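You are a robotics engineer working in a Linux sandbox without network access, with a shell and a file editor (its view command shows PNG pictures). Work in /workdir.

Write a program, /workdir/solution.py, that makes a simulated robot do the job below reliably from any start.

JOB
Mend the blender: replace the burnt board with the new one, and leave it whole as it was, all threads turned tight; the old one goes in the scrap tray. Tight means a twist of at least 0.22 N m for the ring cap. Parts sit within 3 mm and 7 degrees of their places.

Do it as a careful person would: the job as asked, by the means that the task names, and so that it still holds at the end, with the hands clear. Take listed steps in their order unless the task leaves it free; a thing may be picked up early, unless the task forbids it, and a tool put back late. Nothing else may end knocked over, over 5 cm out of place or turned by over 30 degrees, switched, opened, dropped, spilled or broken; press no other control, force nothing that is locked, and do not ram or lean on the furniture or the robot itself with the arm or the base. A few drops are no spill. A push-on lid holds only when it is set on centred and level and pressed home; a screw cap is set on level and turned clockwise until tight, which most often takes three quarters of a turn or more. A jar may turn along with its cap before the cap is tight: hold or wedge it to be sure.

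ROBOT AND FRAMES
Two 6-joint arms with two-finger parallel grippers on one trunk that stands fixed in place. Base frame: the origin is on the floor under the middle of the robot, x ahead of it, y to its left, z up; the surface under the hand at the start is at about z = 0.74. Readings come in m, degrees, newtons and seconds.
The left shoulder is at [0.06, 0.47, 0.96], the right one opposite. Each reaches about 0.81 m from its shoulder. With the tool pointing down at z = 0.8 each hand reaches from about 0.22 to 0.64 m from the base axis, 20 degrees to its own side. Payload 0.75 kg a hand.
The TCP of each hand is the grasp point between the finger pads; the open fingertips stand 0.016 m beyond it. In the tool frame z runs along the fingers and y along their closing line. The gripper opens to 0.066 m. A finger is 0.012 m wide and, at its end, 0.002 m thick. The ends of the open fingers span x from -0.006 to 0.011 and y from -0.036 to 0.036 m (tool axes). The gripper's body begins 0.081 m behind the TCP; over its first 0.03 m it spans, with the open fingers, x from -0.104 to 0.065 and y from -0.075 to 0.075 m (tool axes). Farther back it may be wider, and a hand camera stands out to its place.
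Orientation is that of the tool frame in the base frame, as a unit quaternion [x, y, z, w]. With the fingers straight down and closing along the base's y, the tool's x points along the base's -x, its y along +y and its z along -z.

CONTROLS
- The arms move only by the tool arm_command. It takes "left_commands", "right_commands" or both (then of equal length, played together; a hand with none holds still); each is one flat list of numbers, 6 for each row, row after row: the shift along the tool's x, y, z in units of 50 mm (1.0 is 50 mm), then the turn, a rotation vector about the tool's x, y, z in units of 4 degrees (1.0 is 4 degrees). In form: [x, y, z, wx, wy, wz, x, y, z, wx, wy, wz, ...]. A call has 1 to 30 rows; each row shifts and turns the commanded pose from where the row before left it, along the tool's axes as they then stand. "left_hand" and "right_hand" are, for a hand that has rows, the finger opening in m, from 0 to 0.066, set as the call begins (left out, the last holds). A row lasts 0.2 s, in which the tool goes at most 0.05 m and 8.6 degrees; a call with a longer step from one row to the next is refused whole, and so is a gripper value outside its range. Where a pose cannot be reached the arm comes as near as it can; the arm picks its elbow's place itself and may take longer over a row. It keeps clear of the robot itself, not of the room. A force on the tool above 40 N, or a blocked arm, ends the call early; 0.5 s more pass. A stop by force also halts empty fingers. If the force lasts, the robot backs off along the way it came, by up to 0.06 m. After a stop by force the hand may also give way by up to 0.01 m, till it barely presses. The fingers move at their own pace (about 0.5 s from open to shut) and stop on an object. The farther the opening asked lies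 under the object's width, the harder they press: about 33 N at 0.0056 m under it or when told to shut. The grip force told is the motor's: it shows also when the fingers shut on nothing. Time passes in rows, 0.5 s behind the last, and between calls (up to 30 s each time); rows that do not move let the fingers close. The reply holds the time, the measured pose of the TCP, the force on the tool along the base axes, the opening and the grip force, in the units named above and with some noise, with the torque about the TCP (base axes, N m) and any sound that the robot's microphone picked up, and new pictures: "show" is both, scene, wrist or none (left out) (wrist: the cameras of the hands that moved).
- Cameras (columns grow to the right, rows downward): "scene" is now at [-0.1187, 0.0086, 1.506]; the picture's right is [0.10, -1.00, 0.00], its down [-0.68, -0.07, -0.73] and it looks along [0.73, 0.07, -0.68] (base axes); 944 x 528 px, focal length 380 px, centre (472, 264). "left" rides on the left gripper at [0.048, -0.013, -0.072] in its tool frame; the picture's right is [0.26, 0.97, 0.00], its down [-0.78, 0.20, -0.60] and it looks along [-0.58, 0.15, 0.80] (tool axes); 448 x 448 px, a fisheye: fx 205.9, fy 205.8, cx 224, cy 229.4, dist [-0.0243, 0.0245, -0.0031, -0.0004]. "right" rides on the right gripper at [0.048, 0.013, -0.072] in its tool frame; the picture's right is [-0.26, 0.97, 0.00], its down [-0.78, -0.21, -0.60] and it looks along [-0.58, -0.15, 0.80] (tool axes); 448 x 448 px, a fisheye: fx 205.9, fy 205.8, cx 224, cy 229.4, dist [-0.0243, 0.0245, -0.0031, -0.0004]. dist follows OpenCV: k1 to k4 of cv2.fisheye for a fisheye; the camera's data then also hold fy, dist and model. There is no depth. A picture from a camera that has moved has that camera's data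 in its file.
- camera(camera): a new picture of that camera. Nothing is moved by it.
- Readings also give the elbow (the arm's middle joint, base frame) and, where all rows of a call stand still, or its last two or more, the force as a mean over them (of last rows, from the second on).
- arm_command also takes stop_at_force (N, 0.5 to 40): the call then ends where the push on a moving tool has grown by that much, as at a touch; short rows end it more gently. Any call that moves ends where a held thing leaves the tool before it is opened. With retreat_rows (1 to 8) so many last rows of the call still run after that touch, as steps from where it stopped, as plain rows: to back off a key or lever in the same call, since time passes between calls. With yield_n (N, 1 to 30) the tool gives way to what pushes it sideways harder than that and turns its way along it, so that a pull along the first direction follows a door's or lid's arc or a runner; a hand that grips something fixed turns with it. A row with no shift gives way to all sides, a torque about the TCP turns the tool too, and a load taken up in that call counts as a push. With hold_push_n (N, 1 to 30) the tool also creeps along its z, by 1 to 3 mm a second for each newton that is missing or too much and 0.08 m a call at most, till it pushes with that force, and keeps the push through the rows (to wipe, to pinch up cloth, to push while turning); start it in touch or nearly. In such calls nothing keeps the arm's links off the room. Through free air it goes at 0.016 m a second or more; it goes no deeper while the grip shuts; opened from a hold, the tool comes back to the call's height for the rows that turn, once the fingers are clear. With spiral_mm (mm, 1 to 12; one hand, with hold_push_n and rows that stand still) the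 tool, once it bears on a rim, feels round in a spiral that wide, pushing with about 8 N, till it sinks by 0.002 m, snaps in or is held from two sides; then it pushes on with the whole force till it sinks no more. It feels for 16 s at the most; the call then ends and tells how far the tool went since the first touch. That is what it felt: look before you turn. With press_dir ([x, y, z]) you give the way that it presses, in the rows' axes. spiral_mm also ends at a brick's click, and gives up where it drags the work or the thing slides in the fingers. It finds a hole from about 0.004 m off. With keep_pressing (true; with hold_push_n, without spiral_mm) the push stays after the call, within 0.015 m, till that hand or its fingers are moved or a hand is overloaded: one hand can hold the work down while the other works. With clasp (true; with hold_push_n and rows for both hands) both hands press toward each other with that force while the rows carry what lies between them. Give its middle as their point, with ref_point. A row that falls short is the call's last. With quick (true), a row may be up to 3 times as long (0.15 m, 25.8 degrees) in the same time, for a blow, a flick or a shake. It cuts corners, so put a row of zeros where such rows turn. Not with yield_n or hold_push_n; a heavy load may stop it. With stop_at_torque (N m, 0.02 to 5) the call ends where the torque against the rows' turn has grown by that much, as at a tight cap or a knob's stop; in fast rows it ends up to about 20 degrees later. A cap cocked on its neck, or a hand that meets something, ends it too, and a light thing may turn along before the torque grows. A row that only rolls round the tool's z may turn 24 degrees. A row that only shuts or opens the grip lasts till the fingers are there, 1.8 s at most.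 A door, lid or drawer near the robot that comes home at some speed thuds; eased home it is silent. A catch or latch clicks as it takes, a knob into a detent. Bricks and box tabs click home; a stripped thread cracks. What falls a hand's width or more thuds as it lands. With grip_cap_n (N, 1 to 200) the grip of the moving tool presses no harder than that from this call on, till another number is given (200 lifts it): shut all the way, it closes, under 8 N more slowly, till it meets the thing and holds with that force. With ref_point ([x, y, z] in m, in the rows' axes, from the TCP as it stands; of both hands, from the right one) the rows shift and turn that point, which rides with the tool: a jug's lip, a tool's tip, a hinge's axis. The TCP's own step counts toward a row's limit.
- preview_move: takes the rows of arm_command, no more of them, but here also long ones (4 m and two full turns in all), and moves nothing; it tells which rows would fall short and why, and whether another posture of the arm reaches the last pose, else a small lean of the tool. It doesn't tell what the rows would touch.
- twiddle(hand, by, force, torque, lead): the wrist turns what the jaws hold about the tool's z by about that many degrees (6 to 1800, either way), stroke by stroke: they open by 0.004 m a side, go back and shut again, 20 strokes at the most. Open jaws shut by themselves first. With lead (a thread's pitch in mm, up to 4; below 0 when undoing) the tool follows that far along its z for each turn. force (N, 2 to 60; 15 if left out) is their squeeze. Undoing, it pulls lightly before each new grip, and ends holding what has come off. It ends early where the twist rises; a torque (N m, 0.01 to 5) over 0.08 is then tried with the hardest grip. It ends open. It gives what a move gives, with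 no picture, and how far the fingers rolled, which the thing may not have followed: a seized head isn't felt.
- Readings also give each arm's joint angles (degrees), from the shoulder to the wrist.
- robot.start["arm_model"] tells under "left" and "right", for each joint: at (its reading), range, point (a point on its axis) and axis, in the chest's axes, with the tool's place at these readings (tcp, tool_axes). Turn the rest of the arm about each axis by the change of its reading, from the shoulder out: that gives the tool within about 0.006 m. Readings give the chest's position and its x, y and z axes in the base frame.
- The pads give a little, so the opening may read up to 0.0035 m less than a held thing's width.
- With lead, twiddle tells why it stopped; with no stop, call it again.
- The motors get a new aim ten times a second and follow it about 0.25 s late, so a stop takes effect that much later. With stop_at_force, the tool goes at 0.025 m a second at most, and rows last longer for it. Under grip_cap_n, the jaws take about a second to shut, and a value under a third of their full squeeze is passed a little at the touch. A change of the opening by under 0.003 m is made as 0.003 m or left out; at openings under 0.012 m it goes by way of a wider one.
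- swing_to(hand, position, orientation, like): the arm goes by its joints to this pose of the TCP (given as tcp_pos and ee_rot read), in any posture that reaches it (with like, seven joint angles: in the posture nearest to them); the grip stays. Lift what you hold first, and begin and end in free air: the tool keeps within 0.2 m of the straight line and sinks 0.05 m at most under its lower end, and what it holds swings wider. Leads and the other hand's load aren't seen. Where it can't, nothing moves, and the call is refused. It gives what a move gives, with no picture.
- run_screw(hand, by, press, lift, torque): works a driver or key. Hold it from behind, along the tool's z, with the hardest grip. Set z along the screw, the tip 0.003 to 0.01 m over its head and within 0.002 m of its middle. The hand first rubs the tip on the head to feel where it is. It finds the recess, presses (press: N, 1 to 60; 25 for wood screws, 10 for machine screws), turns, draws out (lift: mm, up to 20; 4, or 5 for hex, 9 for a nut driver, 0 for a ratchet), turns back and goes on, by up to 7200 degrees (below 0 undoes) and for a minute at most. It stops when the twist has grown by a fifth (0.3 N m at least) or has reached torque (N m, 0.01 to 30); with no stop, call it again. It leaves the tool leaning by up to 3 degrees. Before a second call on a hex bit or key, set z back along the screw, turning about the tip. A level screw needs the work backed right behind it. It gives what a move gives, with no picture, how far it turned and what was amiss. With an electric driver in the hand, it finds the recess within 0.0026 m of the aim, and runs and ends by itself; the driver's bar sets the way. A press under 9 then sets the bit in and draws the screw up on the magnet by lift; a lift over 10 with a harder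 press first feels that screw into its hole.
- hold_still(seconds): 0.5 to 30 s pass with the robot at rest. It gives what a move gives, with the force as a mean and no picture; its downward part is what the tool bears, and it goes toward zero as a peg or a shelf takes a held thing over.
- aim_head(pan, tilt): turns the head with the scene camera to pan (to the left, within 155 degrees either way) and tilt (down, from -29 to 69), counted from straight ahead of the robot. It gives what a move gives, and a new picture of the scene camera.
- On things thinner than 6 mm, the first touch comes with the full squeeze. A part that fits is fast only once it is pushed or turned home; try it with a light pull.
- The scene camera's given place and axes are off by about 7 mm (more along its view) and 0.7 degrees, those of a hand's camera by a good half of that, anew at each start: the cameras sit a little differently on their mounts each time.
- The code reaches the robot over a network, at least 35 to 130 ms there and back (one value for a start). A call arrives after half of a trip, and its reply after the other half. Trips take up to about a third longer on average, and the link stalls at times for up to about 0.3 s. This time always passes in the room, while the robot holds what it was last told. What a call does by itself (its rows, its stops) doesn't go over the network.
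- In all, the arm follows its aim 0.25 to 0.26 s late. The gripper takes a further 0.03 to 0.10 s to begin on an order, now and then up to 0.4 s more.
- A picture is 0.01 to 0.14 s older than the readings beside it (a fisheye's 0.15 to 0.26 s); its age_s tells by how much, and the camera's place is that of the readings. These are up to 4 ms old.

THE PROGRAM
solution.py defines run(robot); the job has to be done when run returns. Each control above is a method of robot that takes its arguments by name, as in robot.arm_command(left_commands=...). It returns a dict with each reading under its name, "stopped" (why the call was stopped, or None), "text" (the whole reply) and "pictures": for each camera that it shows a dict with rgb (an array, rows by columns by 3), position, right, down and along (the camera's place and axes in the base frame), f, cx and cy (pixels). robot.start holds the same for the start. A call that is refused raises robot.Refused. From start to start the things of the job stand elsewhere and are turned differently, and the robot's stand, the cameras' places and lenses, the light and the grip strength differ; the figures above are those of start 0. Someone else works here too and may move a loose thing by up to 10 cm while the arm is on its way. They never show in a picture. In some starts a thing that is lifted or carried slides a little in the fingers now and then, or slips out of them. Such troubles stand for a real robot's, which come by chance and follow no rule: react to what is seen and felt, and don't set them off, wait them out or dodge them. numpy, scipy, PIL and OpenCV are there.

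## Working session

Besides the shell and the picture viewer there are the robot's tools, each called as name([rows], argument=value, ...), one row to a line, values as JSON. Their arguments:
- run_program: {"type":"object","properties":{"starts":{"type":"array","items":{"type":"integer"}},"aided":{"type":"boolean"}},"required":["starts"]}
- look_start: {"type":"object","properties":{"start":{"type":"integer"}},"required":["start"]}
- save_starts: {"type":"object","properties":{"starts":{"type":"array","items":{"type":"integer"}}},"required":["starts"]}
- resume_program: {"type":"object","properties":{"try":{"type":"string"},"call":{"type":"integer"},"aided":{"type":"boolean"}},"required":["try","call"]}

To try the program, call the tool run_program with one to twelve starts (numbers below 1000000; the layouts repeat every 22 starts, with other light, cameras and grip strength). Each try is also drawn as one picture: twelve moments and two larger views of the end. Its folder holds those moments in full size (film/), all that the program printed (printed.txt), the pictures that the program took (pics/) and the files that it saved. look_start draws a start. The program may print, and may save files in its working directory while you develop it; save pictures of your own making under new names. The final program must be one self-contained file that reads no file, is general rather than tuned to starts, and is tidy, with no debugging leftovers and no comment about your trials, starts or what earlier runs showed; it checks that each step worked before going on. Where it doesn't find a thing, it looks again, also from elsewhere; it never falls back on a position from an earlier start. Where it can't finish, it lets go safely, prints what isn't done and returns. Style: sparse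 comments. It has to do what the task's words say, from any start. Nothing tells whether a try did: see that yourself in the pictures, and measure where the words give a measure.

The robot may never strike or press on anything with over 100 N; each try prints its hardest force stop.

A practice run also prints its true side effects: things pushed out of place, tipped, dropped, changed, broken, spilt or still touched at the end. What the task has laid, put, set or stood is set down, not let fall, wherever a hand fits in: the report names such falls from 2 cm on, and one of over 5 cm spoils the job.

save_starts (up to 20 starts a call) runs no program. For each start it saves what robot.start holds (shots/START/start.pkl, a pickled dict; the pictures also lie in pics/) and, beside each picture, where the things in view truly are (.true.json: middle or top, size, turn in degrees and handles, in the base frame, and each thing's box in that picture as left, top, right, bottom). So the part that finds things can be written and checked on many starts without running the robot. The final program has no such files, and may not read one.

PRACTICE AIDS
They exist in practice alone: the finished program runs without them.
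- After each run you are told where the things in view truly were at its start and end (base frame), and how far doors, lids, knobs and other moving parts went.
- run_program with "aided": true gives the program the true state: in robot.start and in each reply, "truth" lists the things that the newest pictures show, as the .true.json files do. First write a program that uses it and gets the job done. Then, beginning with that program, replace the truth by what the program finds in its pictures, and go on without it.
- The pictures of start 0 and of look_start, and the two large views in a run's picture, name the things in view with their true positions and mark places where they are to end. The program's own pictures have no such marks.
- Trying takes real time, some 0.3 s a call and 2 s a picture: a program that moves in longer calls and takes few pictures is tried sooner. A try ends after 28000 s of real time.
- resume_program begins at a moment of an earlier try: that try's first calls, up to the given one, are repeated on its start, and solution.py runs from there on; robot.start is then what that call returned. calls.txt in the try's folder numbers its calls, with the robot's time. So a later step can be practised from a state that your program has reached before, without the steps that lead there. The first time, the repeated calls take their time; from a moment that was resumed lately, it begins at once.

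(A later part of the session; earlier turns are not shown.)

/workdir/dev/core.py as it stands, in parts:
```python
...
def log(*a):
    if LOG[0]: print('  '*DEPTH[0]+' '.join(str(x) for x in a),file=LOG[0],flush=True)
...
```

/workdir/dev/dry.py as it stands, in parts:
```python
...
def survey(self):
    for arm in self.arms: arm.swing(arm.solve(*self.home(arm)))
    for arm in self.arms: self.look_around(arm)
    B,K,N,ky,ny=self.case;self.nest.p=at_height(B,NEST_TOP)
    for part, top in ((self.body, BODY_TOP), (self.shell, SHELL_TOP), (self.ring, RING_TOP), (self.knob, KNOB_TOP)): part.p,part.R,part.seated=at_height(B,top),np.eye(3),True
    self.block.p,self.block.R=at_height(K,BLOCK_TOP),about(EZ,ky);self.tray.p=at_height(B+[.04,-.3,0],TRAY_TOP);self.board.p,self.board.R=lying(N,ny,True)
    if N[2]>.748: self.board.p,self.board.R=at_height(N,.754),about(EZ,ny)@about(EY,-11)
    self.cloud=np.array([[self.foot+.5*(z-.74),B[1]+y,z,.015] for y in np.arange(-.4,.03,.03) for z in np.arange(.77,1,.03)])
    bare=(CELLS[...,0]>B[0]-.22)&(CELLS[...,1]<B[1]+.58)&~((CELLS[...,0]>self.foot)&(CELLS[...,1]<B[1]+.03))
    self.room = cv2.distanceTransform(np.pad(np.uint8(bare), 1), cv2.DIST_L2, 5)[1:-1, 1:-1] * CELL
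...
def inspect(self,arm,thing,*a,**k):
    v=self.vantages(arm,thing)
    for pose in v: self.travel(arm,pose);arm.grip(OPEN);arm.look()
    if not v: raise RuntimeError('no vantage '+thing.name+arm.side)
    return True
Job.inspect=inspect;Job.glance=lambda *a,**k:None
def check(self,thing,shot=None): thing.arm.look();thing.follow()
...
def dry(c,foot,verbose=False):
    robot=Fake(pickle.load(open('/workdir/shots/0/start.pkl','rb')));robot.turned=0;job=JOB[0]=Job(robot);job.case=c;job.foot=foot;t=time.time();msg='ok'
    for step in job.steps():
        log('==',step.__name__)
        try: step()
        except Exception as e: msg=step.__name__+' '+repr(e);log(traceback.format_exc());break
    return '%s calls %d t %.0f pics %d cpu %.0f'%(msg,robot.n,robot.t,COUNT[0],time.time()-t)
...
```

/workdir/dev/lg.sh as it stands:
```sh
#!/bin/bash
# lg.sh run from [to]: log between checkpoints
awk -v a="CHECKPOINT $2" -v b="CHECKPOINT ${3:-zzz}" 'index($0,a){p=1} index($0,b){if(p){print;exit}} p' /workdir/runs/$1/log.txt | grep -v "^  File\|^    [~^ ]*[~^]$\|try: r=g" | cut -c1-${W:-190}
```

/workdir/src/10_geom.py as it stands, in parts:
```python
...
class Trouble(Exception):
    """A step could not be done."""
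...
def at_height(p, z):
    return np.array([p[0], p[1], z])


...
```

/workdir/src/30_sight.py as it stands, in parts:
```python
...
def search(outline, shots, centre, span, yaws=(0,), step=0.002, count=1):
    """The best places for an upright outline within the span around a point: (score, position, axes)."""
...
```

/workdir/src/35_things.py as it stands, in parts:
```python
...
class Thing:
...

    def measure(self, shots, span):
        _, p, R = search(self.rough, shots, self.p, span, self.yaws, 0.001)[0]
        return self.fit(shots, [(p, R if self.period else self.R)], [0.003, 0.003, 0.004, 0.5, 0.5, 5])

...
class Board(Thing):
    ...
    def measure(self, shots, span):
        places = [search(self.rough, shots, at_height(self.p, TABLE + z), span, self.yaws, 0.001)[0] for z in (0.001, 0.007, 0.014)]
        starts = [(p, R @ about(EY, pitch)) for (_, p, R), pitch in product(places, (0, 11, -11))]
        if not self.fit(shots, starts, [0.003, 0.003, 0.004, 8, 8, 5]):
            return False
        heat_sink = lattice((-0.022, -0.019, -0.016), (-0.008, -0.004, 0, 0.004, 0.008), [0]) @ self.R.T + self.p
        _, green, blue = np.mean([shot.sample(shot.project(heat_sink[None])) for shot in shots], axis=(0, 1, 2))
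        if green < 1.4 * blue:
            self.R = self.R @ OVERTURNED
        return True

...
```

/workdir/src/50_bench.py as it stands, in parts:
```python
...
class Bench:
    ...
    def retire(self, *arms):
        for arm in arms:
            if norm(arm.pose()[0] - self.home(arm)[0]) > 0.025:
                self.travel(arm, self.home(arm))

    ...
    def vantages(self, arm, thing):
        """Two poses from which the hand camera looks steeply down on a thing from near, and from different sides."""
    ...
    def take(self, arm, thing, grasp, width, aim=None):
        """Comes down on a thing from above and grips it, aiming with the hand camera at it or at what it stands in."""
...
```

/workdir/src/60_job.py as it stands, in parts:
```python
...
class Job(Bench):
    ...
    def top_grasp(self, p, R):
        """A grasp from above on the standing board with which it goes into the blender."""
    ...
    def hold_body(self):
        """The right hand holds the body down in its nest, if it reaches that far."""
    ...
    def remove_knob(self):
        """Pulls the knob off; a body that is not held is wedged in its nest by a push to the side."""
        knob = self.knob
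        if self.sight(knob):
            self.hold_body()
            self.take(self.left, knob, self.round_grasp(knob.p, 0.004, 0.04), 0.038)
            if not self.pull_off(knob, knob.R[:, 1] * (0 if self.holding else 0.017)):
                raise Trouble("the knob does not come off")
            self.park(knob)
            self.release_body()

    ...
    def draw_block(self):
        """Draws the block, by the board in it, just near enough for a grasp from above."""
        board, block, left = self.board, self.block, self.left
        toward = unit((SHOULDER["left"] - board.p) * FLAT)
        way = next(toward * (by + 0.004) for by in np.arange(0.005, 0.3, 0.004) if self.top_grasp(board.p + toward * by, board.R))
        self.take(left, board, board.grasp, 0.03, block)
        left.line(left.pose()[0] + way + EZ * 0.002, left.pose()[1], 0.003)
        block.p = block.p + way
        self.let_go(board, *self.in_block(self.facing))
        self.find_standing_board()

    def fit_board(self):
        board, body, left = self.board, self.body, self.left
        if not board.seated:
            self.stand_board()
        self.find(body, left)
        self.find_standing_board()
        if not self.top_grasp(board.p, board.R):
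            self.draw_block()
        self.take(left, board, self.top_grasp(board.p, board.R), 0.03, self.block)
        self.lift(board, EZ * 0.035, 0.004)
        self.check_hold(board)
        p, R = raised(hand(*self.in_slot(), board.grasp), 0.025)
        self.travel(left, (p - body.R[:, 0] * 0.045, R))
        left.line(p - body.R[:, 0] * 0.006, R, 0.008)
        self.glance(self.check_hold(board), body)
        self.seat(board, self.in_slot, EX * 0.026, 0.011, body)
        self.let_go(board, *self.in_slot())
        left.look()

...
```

```bash
cd /workdir && python - <<'E'
import sys;sys.path.insert(0,'dev');from ed import *
sub(T,'''    def measure(self, shots, span):
        _, p, R = search(self.rough, shots, self.p, span, self''','''    def measure(self, shots):
        _, p, R = search(self.rough, shots, self.p, 0.02, self''')
sub(T,"    def measure(self, shots, span):\n","    def measure(self, shots):\n")
sub(T,"TABLE + z), span,","TABLE + z), 0.02,")
D='dev/dry.py'
sub(D,"part.p,part.R,part.seated=at_height(B,top),np.eye(3),True","part.p,part.R=at_height(B,top),np.eye(3)")
sub(D,"    v=self.vantages(arm,thing)\n","    self.retire(*[o for o in self.arms if o is not arm]);v=self.vantages(arm,thing)\n")
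sub(D,"    return True\nJob.inspect","    if thing in self.seats and thing.p[2]>.9 and self.left.robot.turned>0: thing.p=self.seats[thing][0]\n    return True\nJob.inspect")
E
python dev/dry.py 0 4 7 9 12 17 2>&1 | tail; grep -n "draw\|take new" /tmp/dry.txt | head; W=150 dev/lg.sh 052_start4 stand_board hold_body | tail -7
```

```text
0 [0.42 0.07] [ 0.519 -0.025] 126.0 ok calls 541 t 1415 pics 100 cpu 13
4 [0.52 0.17] [0.637 0.351] -24.0 ok calls 548 t 1380 pics 101 cpu 11
7 [0.42 0.12] [0.534 0.157] -90.0 ok calls 513 t 1353 pics 94 cpu 11
9 [0.47 0.07] [0.51  0.174] -31.0 ok calls 533 t 1365 pics 98 cpu 10
12 [0.42 0.22] [0.395 0.411] 203.0 ok calls 513 t 1337 pics 94 cpu 9
17 [0.37 0.12] [ 0.364 -0.015] 259.0 remove_knob Trouble('the right arm finds no way to [0.334 0.052 0.844]') calls 104 t 315 pics 37 cpu 3
79:take new board (519.0 -25.0 747.2)[yaw 126.0 z [-4.  0. 86.]] 
116:take new board (310.0 -20.0 747.2)[yaw -80.0 z [-4.  0. 86.]] 
469:take new board (480.0 270.0 772.0)[yaw 180.0 z [-90.   0.   0.]] 
849:take new board (637.0 351.0 754.0)[yaw -24.0 z [11.  0. 79.]] 
885:take new board (430.0 460.0 747.2)[yaw -100.0 z [-4.  0. 86.]] 
1238:take new board (681.0 345.0 772.0)[yaw 167.5 z [-90.   0.   0.]] 
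1264:take new board (664.3 348.4 772.0)[yaw 167.5 z [-90.   0.   0.]] 
1644:take new board (534.0 157.0 747.2)[yaw -90.0 z [-4.  0. 86.]] 
1997:take new board (480.0 320.0 772.0)[yaw 180.0 z [-90.   0.   0.]] 
2377:take new board (510.0 174.0 747.2)[yaw -31.0 z [-4.  0. 86.]] 
seat -> -0.001066114352040931 new board (682.6 346.8 791.9)[yaw 166.3 z [-89.4   0.4  -0.4]] TRUE [0.685, 0.344, 0.771] yaw 76.0 tilt 3 z [0.745, 0.79
line -> l (646.1 355.5 791.4) err (0.5 -0.3 -0.2) F [10.1, -2.2, -7.1] Tz 0.01
let_go new board grasp (-10.2 0.1 1.6)
  grip -> l (0.0448,) 0.0448 0.1N
  line -> l (646.8 355.1 826.6) err (-0.6 0.4 -2.2) F [7.8, -0.9, -7.9] Tz 0.06
let_go -> None new board (656.9 352.7 773.1)[yaw 167.0 z [-89.1   0.5  -0.7]] TRUE [0.658, 0.349, 0.771] yaw 76.0 tilt 2 z [0.745, 0.797]
== CHECKPOINT hold_body call 178 t 373.2 real 214 cpu 15
```

```bash
cd /workdir && python - <<'E'
import sys;sys.path.insert(0,'dev');from ed import *
sub(J,"            self.hold_body()\n","            self.retire(self.left)\n            self.hold_body()\n")
sub(J,"toward * (by + 0.004) for by in np.arange(0.005, 0.3, 0.004)","toward * (by + 0.009) for by in np.arange(0, 0.2, 0.004)")
sub(J,'''        if not self.top_grasp(board.p, board.R):
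            self.draw_block()
        self.take(left, board, self.top_grasp(board.p, board.R), 0.03, self.block)
''','''        if not self.top_grasp(board.p, board.R):
            self.draw_block()
        grasp = self.top_grasp(board.p, board.R)
        if not grasp:
            raise Trouble("the board block is too far away")
        self.take(left, board, grasp, 0.03, self.block)
''')
E
python dev/dry.py 17 16 3 2>&1 | tail
```

```text
17 [0.37 0.12] [ 0.364 -0.015] 259.0 ok calls 535 t 1407 pics 98 cpu 11
16 [0.42 0.17] [0.612 0.379] -36.0 ok calls 515 t 1367 pics 94 cpu 10
3 [0.52 0.17] [0.637 0.375] 98.0 ok calls 535 t 1369 pics 98 cpu 10
```

run_program(starts=[1,2,3,4,7,9,12,17], aided=true)

```text
start 1: the program ran to its end; ended at 2956 s after 1396 calls; force stops 0; side effects: none; picture: runs/055_start1/film.png
truly, at the start (base frame, m): new board middle [0.456, -0.015, 0.744], turned -156.0 degrees; handle shell middle [0.47, 0.12, 0.903], turned -90.0 degrees; ring cap middle [0.47, 0.12, 0.947], turned -90.0 degrees; top knob middle [0.47, 0.12, 0.96], turned -90.0 degrees; scrap tray top [0.51, -0.18, 0.744], turned -90.0 degrees; blender body middle [0.47, 0.12, 0.854], turned -90.0 degrees; scrap tray middle [0.51, -0.18, 0.757], turned -90.0 degrees; board block middle [0.53, 0.32, 0.748], turned -90.0 degrees
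truly, at the end (base frame, m): new board middle [0.535, 0.32, 0.771], turned 89.0 degrees; handle shell middle [0.464, 0.61, 0.777], turned -31.0 degrees; ring cap middle [0.405, 0.489, 0.746], turned 123.0 degrees; top knob middle [0.494, 0.52, 0.746], turned -49.0 degrees; burnt board middle [0.513, -0.179, 0.749], turned 124.0 degrees; scrap tray top [0.51, -0.18, 0.744], turned -90.0 degrees; scrap tray middle [0.51, -0.18, 0.757], turned -90.0 degrees; blender body middle [0.47, 0.12, 0.854], turned -88.0 degrees; leaflet middle [0.77, -0.001, 0.873], turned -76.0 degrees; board block middle [0.53, 0.32, 0.748], turned -91.0 degrees
scrap_burnt: the burnt board is not to be found
scrap_burnt: the burnt board is not to be found
scrap_burnt: the burnt board is not to be found
scrap_burnt: the burnt board is not to be found
scrap_burnt: the burnt board is not to be found
FAILED in scrap_burnt Trouble('given up')

start 2: the program ran to its end; ended at 408 s after 205 calls; force stops 0; side effects: rw board is still touched; picture: runs/055_start2/film.png
truly, at the start (base frame, m): new board middle [0.625, 0.343, 0.744], turned 22.0 degrees; handle shell middle [0.47, 0.17, 0.903], turned -90.0 degrees; ring cap middle [0.47, 0.17, 0.947], turned -90.0 degrees; top knob middle [0.47, 0.17, 0.96], turned -90.0 degrees; scrap tray top [0.51, -0.13, 0.744], turned -90.0 degrees; blender body middle [0.47, 0.17, 0.854], turned -90.0 degrees
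truly, at the end (base frame, m): new board middle [0.368, 0.458, 0.745], turned 170.0 degrees; handle shell middle [0.47, 0.17, 0.903], turned -90.0 degrees; ring cap middle [0.47, 0.17, 0.947], turned -90.0 degrees; top knob middle [0.47, 0.17, 0.96], turned -90.0 degrees; scrap tray top [0.51, -0.13, 0.744], turned -90.0 degrees; board block middle [0.53, 0.37, 0.748], turned -90.0 degrees; blender body middle [0.47, 0.17, 0.854], turned -90.0 degrees
stand_board: the new board does not get down
stand_board: the new board does not get down
stand_board: the new board does not get down
stand_board: the new board does not get down
stand_board: the new board does not get down
FAILED in stand_board Trouble('given up')

start 3: the program ran to its end; ended at 3085 s after 1445 calls; force stops 0; side effects: none; picture: runs/055_start3/film.png
truly, at the start (base frame, m): new board middle [0.637, 0.375, 0.744], turned 8.0 degrees; handle shell middle [0.52, 0.17, 0.903], turned -90.0 degrees; ring cap middle [0.52, 0.17, 0.947], turned -90.0 degrees; top knob middle [0.52, 0.17, 0.96], turned -90.0 degrees; scrap tray top [0.56, -0.13, 0.744], turned -90.0 degrees; blender body middle [0.52, 0.17, 0.854], turned -90.0 degrees; scrap tray middle [0.56, -0.13, 0.757], turned -90.0 degrees
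truly, at the end (base frame, m): new board middle [0.585, 0.369, 0.771], turned 89.0 degrees; handle shell middle [0.493, 0.484, 0.777], turned -49.0 degrees; ring cap middle [0.614, 0.544, 0.746], turned 125.0 degrees; top knob middle [0.524, 0.574, 0.746], turned -44.0 degrees; burnt board middle [0.562, -0.129, 0.749], turned -116.0 degrees; scrap tray top [0.56, -0.13, 0.744], turned -90.0 degrees; scrap tray middle [0.56, -0.13, 0.757], turned -90.0 degrees; leaflet middle [0.773, -0.115, 0.873], turned -99.0 degrees; blender body middle [0.52, 0.17, 0.854], turned -87.0 degrees; board block middle [0.581, 0.37, 0.748], turned -91.0 degrees
scrap_burnt: the burnt board is not to be found
scrap_burnt: the burnt board is not to be found
scrap_burnt: the burnt board is not to be found
scrap_burnt: the burnt board is not to be found
scrap_burnt: the burnt board is not to be found
FAILED in scrap_burnt Trouble('given up')

start 4: the program ran to its end; ended at 3086 s after 1447 calls; force stops 0; side effects: none; picture: runs/055_start4/film.png
truly, at the start (base frame, m): new board middle [0.637, 0.351, 0.75], turned -114.0 degrees; handle shell middle [0.52, 0.17, 0.903], turned -90.0 degrees; ring cap middle [0.52, 0.17, 0.947], turned -90.0 degrees; top knob middle [0.52, 0.17, 0.96], turned -90.0 degrees; scrap tray top [0.56, -0.13, 0.744], turned -90.0 degrees; blender body middle [0.52, 0.17, 0.854], turned -90.0 degrees
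truly, at the end (base frame, m): new board middle [0.685, 0.344, 0.771], turned 76.0 degrees; handle shell middle [0.487, 0.488, 0.777], turned -49.0 degrees; ring cap middle [0.606, 0.548, 0.746], turned -144.0 degrees; top knob middle [0.517, 0.578, 0.746], turned -44.0 degrees; burnt board middle [0.563, -0.129, 0.749], turned -116.0 degrees; scrap tray top [0.56, -0.13, 0.744], turned -90.0 degrees; scrap tray middle [0.56, -0.13, 0.757], turned -90.0 degrees; leaflet middle [0.778, 0.064, 0.873], turned -85.0 degrees; blender body middle [0.52, 0.17, 0.854], turned -87.0 degrees
remove_ring: the left arm stopped: stopped in row 3 (left hand): the held thing left the tool; the commanded pose is now the measured one
scrap_burnt: the burnt board is not to be found
scrap_burnt: the burnt board is not to be found
scrap_burnt: the burnt board is not to be found
scrap_burnt: the burnt board is not to be found
scrap_burnt: the burnt board is not to be found
FAILED in scrap_burnt Trouble('given up')

start 7: the program ran to its end; ended at 3089 s after 1378 calls; force stops 0; side effects: none; picture: runs/055_start7/film.png
truly, at the start (base frame, m): new board middle [0.534, 0.157, 0.744], turned -180.0 degrees; handle shell middle [0.42, 0.12, 0.903], turned -90.0 degrees; ring cap middle [0.42, 0.12, 0.947], turned -90.0 degrees; top knob middle [0.42, 0.12, 0.96], turned -90.0 degrees; scrap tray top [0.46, -0.18, 0.744], turned -90.0 degrees; blender body middle [0.42, 0.12, 0.854], turned -90.0 degrees; scrap tray middle [0.46, -0.18, 0.757], turned -90.0 degrees; board block middle [0.48, 0.32, 0.748], turned -90.0 degrees
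truly, at the end (base frame, m): new board middle [0.485, 0.32, 0.771], turned 89.0 degrees; handle shell middle [0.342, 0.553, 0.777], turned -21.0 degrees; ring cap middle [0.4, 0.433, 0.746], turned 113.0 degrees; top knob middle [0.431, 0.522, 0.746], turned -37.0 degrees; burnt board middle [0.46, -0.175, 0.749], turned 124.0 degrees; scrap tray top [0.46, -0.18, 0.744], turned -90.0 degrees; scrap tray middle [0.46, -0.18, 0.757], turned -90.0 degrees; leaflet middle [0.724, -0.005, 0.873], turned -86.0 degrees; blender body middle [0.42, 0.12, 0.854], turned -87.0 degrees; board block middle [0.48, 0.32, 0.748], turned -91.0 degrees
scrap_burnt: the burnt board is not to be found
scrap_burnt: the burnt board is not to be found
scrap_burnt: the burnt board is not to be found
scrap_burnt: the burnt board is not to be found
scrap_burnt: the burnt board is not to be found
FAILED in scrap_burnt Trouble('given up')

start 9: the program ran to its end; ended at 2834 s after 1337 calls; force stops 0; side effects: none; picture: runs/055_start9/film.png
truly, at the start (base frame, m): new board middle [0.51, 0.174, 0.744], turned -121.0 degrees; handle shell middle [0.47, 0.07, 0.903], turned -90.0 degrees; ring cap middle [0.47, 0.07, 0.947], turned -90.0 degrees; top knob middle [0.47, 0.07, 0.96], turned -90.0 degrees; scrap tray top [0.51, -0.23, 0.744], turned -90.0 degrees; blender body middle [0.47, 0.07, 0.854], turned -90.0 degrees; board block middle [0.53, 0.27, 0.748], turned -90.0 degrees; scrap tray middle [0.51, -0.23, 0.757], turned -90.0 degrees
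truly, at the end (base frame, m): new board middle [0.534, 0.269, 0.771], turned 88.0 degrees; handle shell middle [0.405, 0.43, 0.777], turned -44.0 degrees; ring cap middle [0.463, 0.55, 0.746], turned 140.0 degrees; top knob middle [0.494, 0.46, 0.746], turned -50.0 degrees; burnt board middle [0.514, -0.228, 0.749], turned 119.0 degrees; scrap tray top [0.51, -0.23, 0.744], turned -90.0 degrees; scrap tray middle [0.51, -0.23, 0.757], turned -90.0 degrees; leaflet middle [0.766, -0.199, 0.873], turned -76.0 degrees; blender body middle [0.47, 0.07, 0.854], turned -87.0 degrees
scrap_burnt: the burnt board does not get down
scrap_burnt: the burnt board is not to be found
scrap_burnt: the burnt board is not to be found
scrap_burnt: the burnt board is not to be found
scrap_burnt: the burnt board is not to be found
FAILED in scrap_burnt Trouble('given up')

start 12: the program ran to its end; ended at 2437 s after 1150 calls; force stops 0; side effects: none; picture: runs/055_start12/film.png
truly, at the start (base frame, m): new board middle [0.395, 0.411, 0.744], turned 113.0 degrees; handle shell middle [0.42, 0.22, 0.903], turned -90.0 degrees; ring cap middle [0.42, 0.22, 0.947], turned -90.0 degrees; top knob middle [0.42, 0.22, 0.96], turned -90.0 degrees; scrap tray top [0.46, -0.08, 0.744], turned -90.0 degrees; blender body middle [0.42, 0.22, 0.854], turned -90.0 degrees
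truly, at the end (base frame, m): new board middle [0.486, 0.42, 0.771], turned 89.0 degrees; handle shell middle [0.34, 0.584, 0.777], turned -30.0 degrees; ring cap middle [0.4, 0.706, 0.746], turned 155.0 degrees; top knob middle [0.432, 0.616, 0.746], turned -34.0 degrees; burnt board middle [0.462, -0.077, 0.749], turned -165.0 degrees; scrap tray top [0.46, -0.08, 0.744], turned -90.0 degrees; scrap tray middle [0.46, -0.08, 0.757], turned -90.0 degrees; leaflet middle [0.71, 0.056, 0.873], turned -73.0 degrees; blender body middle [0.42, 0.22, 0.854], turned -88.0 degrees; board block middle [0.481, 0.42, 0.748], turned -91.0 degrees
scrap_burnt: the fingers have not got the burnt board
scrap_burnt: the fingers have not got the burnt board
scrap_burnt: the burnt board is not to be found
scrap_burnt: the burnt board is not to be found
scrap_burnt: the burnt board is not to be found
FAILED in scrap_burnt Trouble('given up')

start 17: the program ran to its end; ended at 3045 s after 1443 calls; force stops 0; side effects: none; picture: runs/055_start17/film.png
truly, at the start (base frame, m): new board middle [0.364, -0.015, 0.744], turned 169.0 degrees; handle shell middle [0.37, 0.12, 0.903], turned -90.0 degrees; ring cap middle [0.37, 0.12, 0.947], turned -90.0 degrees; top knob middle [0.37, 0.12, 0.96], turned -90.0 degrees; scrap tray top [0.41, -0.18, 0.744], turned -90.0 degrees; blender body middle [0.37, 0.12, 0.854], turned -90.0 degrees; scrap tray middle [0.41, -0.18, 0.757], turned -90.0 degrees; board block middle [0.43, 0.32, 0.748], turned -90.0 degrees
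truly, at the end (base frame, m): new board middle [0.434, 0.319, 0.771], turned 89.0 degrees; handle shell middle [0.297, 0.542, 0.777], turned -24.0 degrees; ring cap middle [0.417, 0.6, 0.746], turned 152.0 degrees; top knob middle [0.387, 0.51, 0.746], turned -36.0 degrees; burnt board middle [0.41, -0.181, 0.749], turned 131.0 degrees; scrap tray top [0.411, -0.181, 0.744], turned -90.0 degrees; scrap tray middle [0.411, -0.181, 0.757], turned -90.0 degrees; leaflet middle [0.704, -0.043, 0.873], turned -93.0 degrees; board block middle [0.429, 0.32, 0.748], turned -91.0 degrees; blender body middle [0.37, 0.12, 0.854], turned -87.0 degrees
scrap_burnt: the burnt board is not to be found
scrap_burnt: the burnt board is not to be found
scrap_burnt: the burnt board is not to be found
scrap_burnt: the burnt board is not to be found
scrap_burnt: the burnt board is not to be found
FAILED in scrap_burnt Trouble('given up')
```

```bash
cd /workdir && grep -h "^ *pull \|sits" runs/055_start*/log.txt | awk '{printf "%.1f/%.1f/%.1f  ", $2,$3,$4*1000}'; echo; for s in 1 3 4 7 9 12 17; do grep "CHECKPOINT scrap" runs/055_start$s/log.txt; done;  W=160 dev/lg.sh 055_start1 scrap_burnt | grep -v "travel\|grip\|line" | awk '/^put ->/{p=1} p' | head -18; echo; W=170 dev/lg.sh 055_start2 stand_board | awk '/^take/{p=1} p' | head -60 | grep -v "refine 0.[0-4]"
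```

```text
10.4/28.8/1.7  19.4/21.5/-0.1  9.7/15.1/1.5  15.4/25.1/-0.6  20.2/24.9/0.8  12.3/19.5/0.3  16.3/37.9/3.1  15.2/20.7/-0.0  8.9/20.7/2.5  14.0/17.4/-0.8  17.5/28.6/0.4  9.0/9.0/-1.5  13.9/52.8/0.3  15.1/18.1/0.8  
== CHECKPOINT scrap_burnt call 462 t 955.5 real 450 cpu 23
== CHECKPOINT scrap_burnt call 486 t 973.8 real 475 cpu 22
== CHECKPOINT scrap_burnt call 485 t 973.3 real 485 cpu 22
== CHECKPOINT scrap_burnt call 428 t 911.3 real 428 cpu 21
== CHECKPOINT scrap_burnt call 469 t 949.2 real 456 cpu 22
== CHECKPOINT scrap_burnt call 432 t 872.7 real 438 cpu 21
== CHECKPOINT scrap_burnt call 486 t 976.7 real 454 cpu 23
put -> None burnt board (505.7 -180.3 744.8)[yaw 32.7 z [  0.   0. -90.]] TRUE [0.513, -0.179, 0.749] yaw 124.0 tilt 90 z [0.744, 0.754]
find burnt board
  inspect burnt board (505.7 -180.3 744.8)[yaw 32.7 z [  0.   0. -90.]] TRUE [0.513, -0.179, 0.749] yaw 124.0 tilt 90 z [0.744, 0.754]
    pic 64
    pic 65
    search [('0.24', '(512.7 -179.3 741.0)', 126)]
    search [('0.22', '(512.7 -180.3 747.0)', 126)]
    search [('0.20', '(506.7 -185.3 754.0)', 120)]
    refine 0.24 moved (-0.1 0.2 -0.1) [ 5.1 -3.  -2. ]
    refine 0.24 moved (-0.2 0.1 0.8) [ 6.8 -9.4 -1.9]
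    refine 0.24 moved (0.0 0.6 -1.4) [ 4.4  3.2 -1.6]
    refine 0.23 moved (-0.2 1.1 -5.0) [ 6.3 -0.7 -2.1]
    refine 0.22 moved (-0.4 1.0 -3.8) [ 7.2 -7.1 -1.9]
    refine 0.24 moved (-0.1 1.3 -6.1) [ 5.3  6.  -2. ]
    refine 0.13 moved (-0.1 0.5 -5.0) [-6.2  4.8 -5.3]
    refine 0.12 moved (-2.0 1.3 -5.1) [1.5 4.6 1.5]
    refine 0.12 moved (0.0 -0.9 -3.9) [-3.5  5.3 -1.8]
  inspect -> False burnt board (505.7 -180.3 744.8)[yaw 32.7 z [  0.   0. -90.]] TRUE [0.513, -0.179, 0.749] yaw 124.0 tilt 90 z [0.744, 0.754]

take new board (629.0 345.2 747.6)[yaw 111.8 z [ -3.1   0.7 -86.8]] TRUE [0.625, 0.343, 0.744] yaw 22.0 tilt 86 z [0.737, 0.751]
  travel -> l (633.1 334.4 804.8) err (1.5 -0.4 9.3) q [ 13.  58.  43.   3.  77. 127.]
  grip -> l (0.048,) 0.0481 0.2N
  line -> l (633.1 334.4 796.8) err (0.1 -0.3 0.5) F [-5.1, 0.9, 2.4] Tz -0.03
  pic 28
  glance new board (629.0 345.2 747.6)[yaw 111.8 z [ -3.1   0.7 -86.8]] TRUE [0.625, 0.343, 0.744] yaw 22.0 tilt 86 z [0.737, 0.751]
    refine 0.99 moved (-0.0 0.1 0.5) [0.  0.1 0.1]
  glance -> None new board (629.0 345.3 748.1)[yaw 111.7 z [ -3.    0.7 -86.9]] TRUE [0.625, 0.343, 0.744] yaw 22.0 tilt 86 z [0.737, 0.751]
  line -> l (632.4 334.6 783.3) err (-0.9 0.5 -1.2) F [14.4, -3.6, 0.0] Tz 0.00
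  lower (633.0 334.5 765.3)
    line -> l (633.0 334.5 779.2) err (-1.2 0.1 -0.6) F [-20.8, 4.8, 1.6] Tz -0.03
    line -> l (633.0 334.5 775.6) err (0.4 -0.5 -0.2) F [-13.2, 3.4, 3.0] Tz -0.03
    line -> l (633.1 334.5 772.3) err (-0.2 -0.2 -0.6) F [-9.5, 1.9, 1.9] Tz 0.03
    line -> l (633.1 334.5 768.7) err (-0.1 -0.2 -1.3) F [-13.2, 2.2, 3.3] Tz -0.01
    line -> l (633.1 334.5 765.3) err (1.5 -0.5 2.0) F [-4.8, 1.0, 2.5] Tz 0.01
    line -> l (633.1 334.5 765.3) err (1.3 0.1 1.6) F [-5.1, 0.5, 2.3] Tz 0.05
    line -> l (633.1 334.5 765.3) err (0.5 -0.1 1.1) F [4.4, -1.1, 3.2] Tz -0.01
    line -> l (633.1 334.5 765.3) err (-0.2 -0.2 -0.7) F [-16.9, 4.2, 3.0] Tz -0.01
  lower -> (-0.7)
  grip -> l (0,) 0.0289 32.7N
take -> None new board (629.0 345.3 748.1)[yaw 111.7 z [ -3.    0.7 -86.9]] TRUE [0.625, 0.342, 0.745] yaw 21.0 tilt 86 z [0.738, 0.751]
line -> l (632.8 334.3 795.4) err (0.0 -0.2 -0.3) F [-1.8, 0.2, -5.1] Tz 0.02
put new board grasp (-16.0 -0.4 -5.1)
  travel -> l (372.4 472.2 802.4) err (7.0 0.7 9.3) q [ -1.  13. 128.   1.  40. -98.]
  check_hold new board grasp (-16.0 -0.4 -5.1)
    pic 29
    refine 1.00 moved (0.1 0.4 1.0) [1.  0.4 0.4]
    refine 1.00 moved (0.4 1.1 -1.7) [ 0.8 -9.7  0.5]
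  check_hold ->  new board (377.9 461.1 796.2)[yaw -100.4 z [  0.1  -2.3 -87.6]] TRUE [0.375, 0.459, 0.792] yaw 170.0 tilt 89 z [0.786, 0.798] grasp (-15.6 0.1 -4.2)
  line -> l (372.2 471.7 768.5) err (1.2 0.8 1.6) F [2.4, 0.5, 4.7] Tz 0.02
  lower (372.2 471.7 756.5)
    line -> l (372.2 471.7 767.0) err (1.4 0.1 1.5) F [2.9, 0.3, 4.2] Tz 0.02
    line -> l (372.1 471.7 764.0) err (0.5 -0.1 1.0) F [-0.5, 0.0, 8.5] Tz -0.03
    line -> l (372.1 471.7 761.0) err (0.9 -0.1 3.7) F [-3.6, 1.0, 17.1] Tz -0.04
  lower -> (8.3)
Traceback (most recent call last):
core.Trouble: the new board does not get down

line -> l (373.1 471.6 802.4) err (-0.3 -0.8 -2.1) F [-2.4, 0.0, -6.8] Tz 0.01
line -> l (372.4 472.2 802.4) err (0.4 -0.2 -0.4) F [8.5, 0.8, -4.5] Tz -0.05
grip -> r (0.066,) 0.0659 0.1N
line -> r (334.1 -540.5 1080.8) err (0.0 0.0 0.0) F [2.0, -0.5, 0.1] Tz 0.00
line -> r (330.5 -542.5 1080.0) err (0.2 1.1 -0.8) F [8.2, -1.6, 4.0] Tz -0.03
put new board grasp (-15.6 0.1 -4.2)
  travel -> l (372.2 471.7 801.5) err (0.9 0.2 2.5) q [ -0.  14. 128.   0.  40. -96.]
  check_hold new board grasp (-15.6 0.1 -4.2)
    pic 30
    refine 1.00 moved (0.0 0.1 0.2) [ 0. -0. -0.]
    refine 1.00 moved (0.1 0.6 -2.6) [  0.  -10.    0.1]
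  check_hold ->  new board (371.2 460.2 788.5)[yaw -99.7 z [  0.   -0.7 -89.3]] TRUE [0.369, 0.458, 0.784] yaw 170.0 tilt 89 z [0.778, 0.789] grasp (-15.4 0.0 -4.0)
  line -> l (372.2 471.6 768.3) err (2.6 -0.5 0.5) F [2.4, 1.1, 3.7] Tz 0.02
  lower (372.2 471.6 756.3)
    line -> l (372.2 471.6 765.8) err (0.6 0.4 0.5) F [0.5, 0.2, 2.8] Tz 0.02
```

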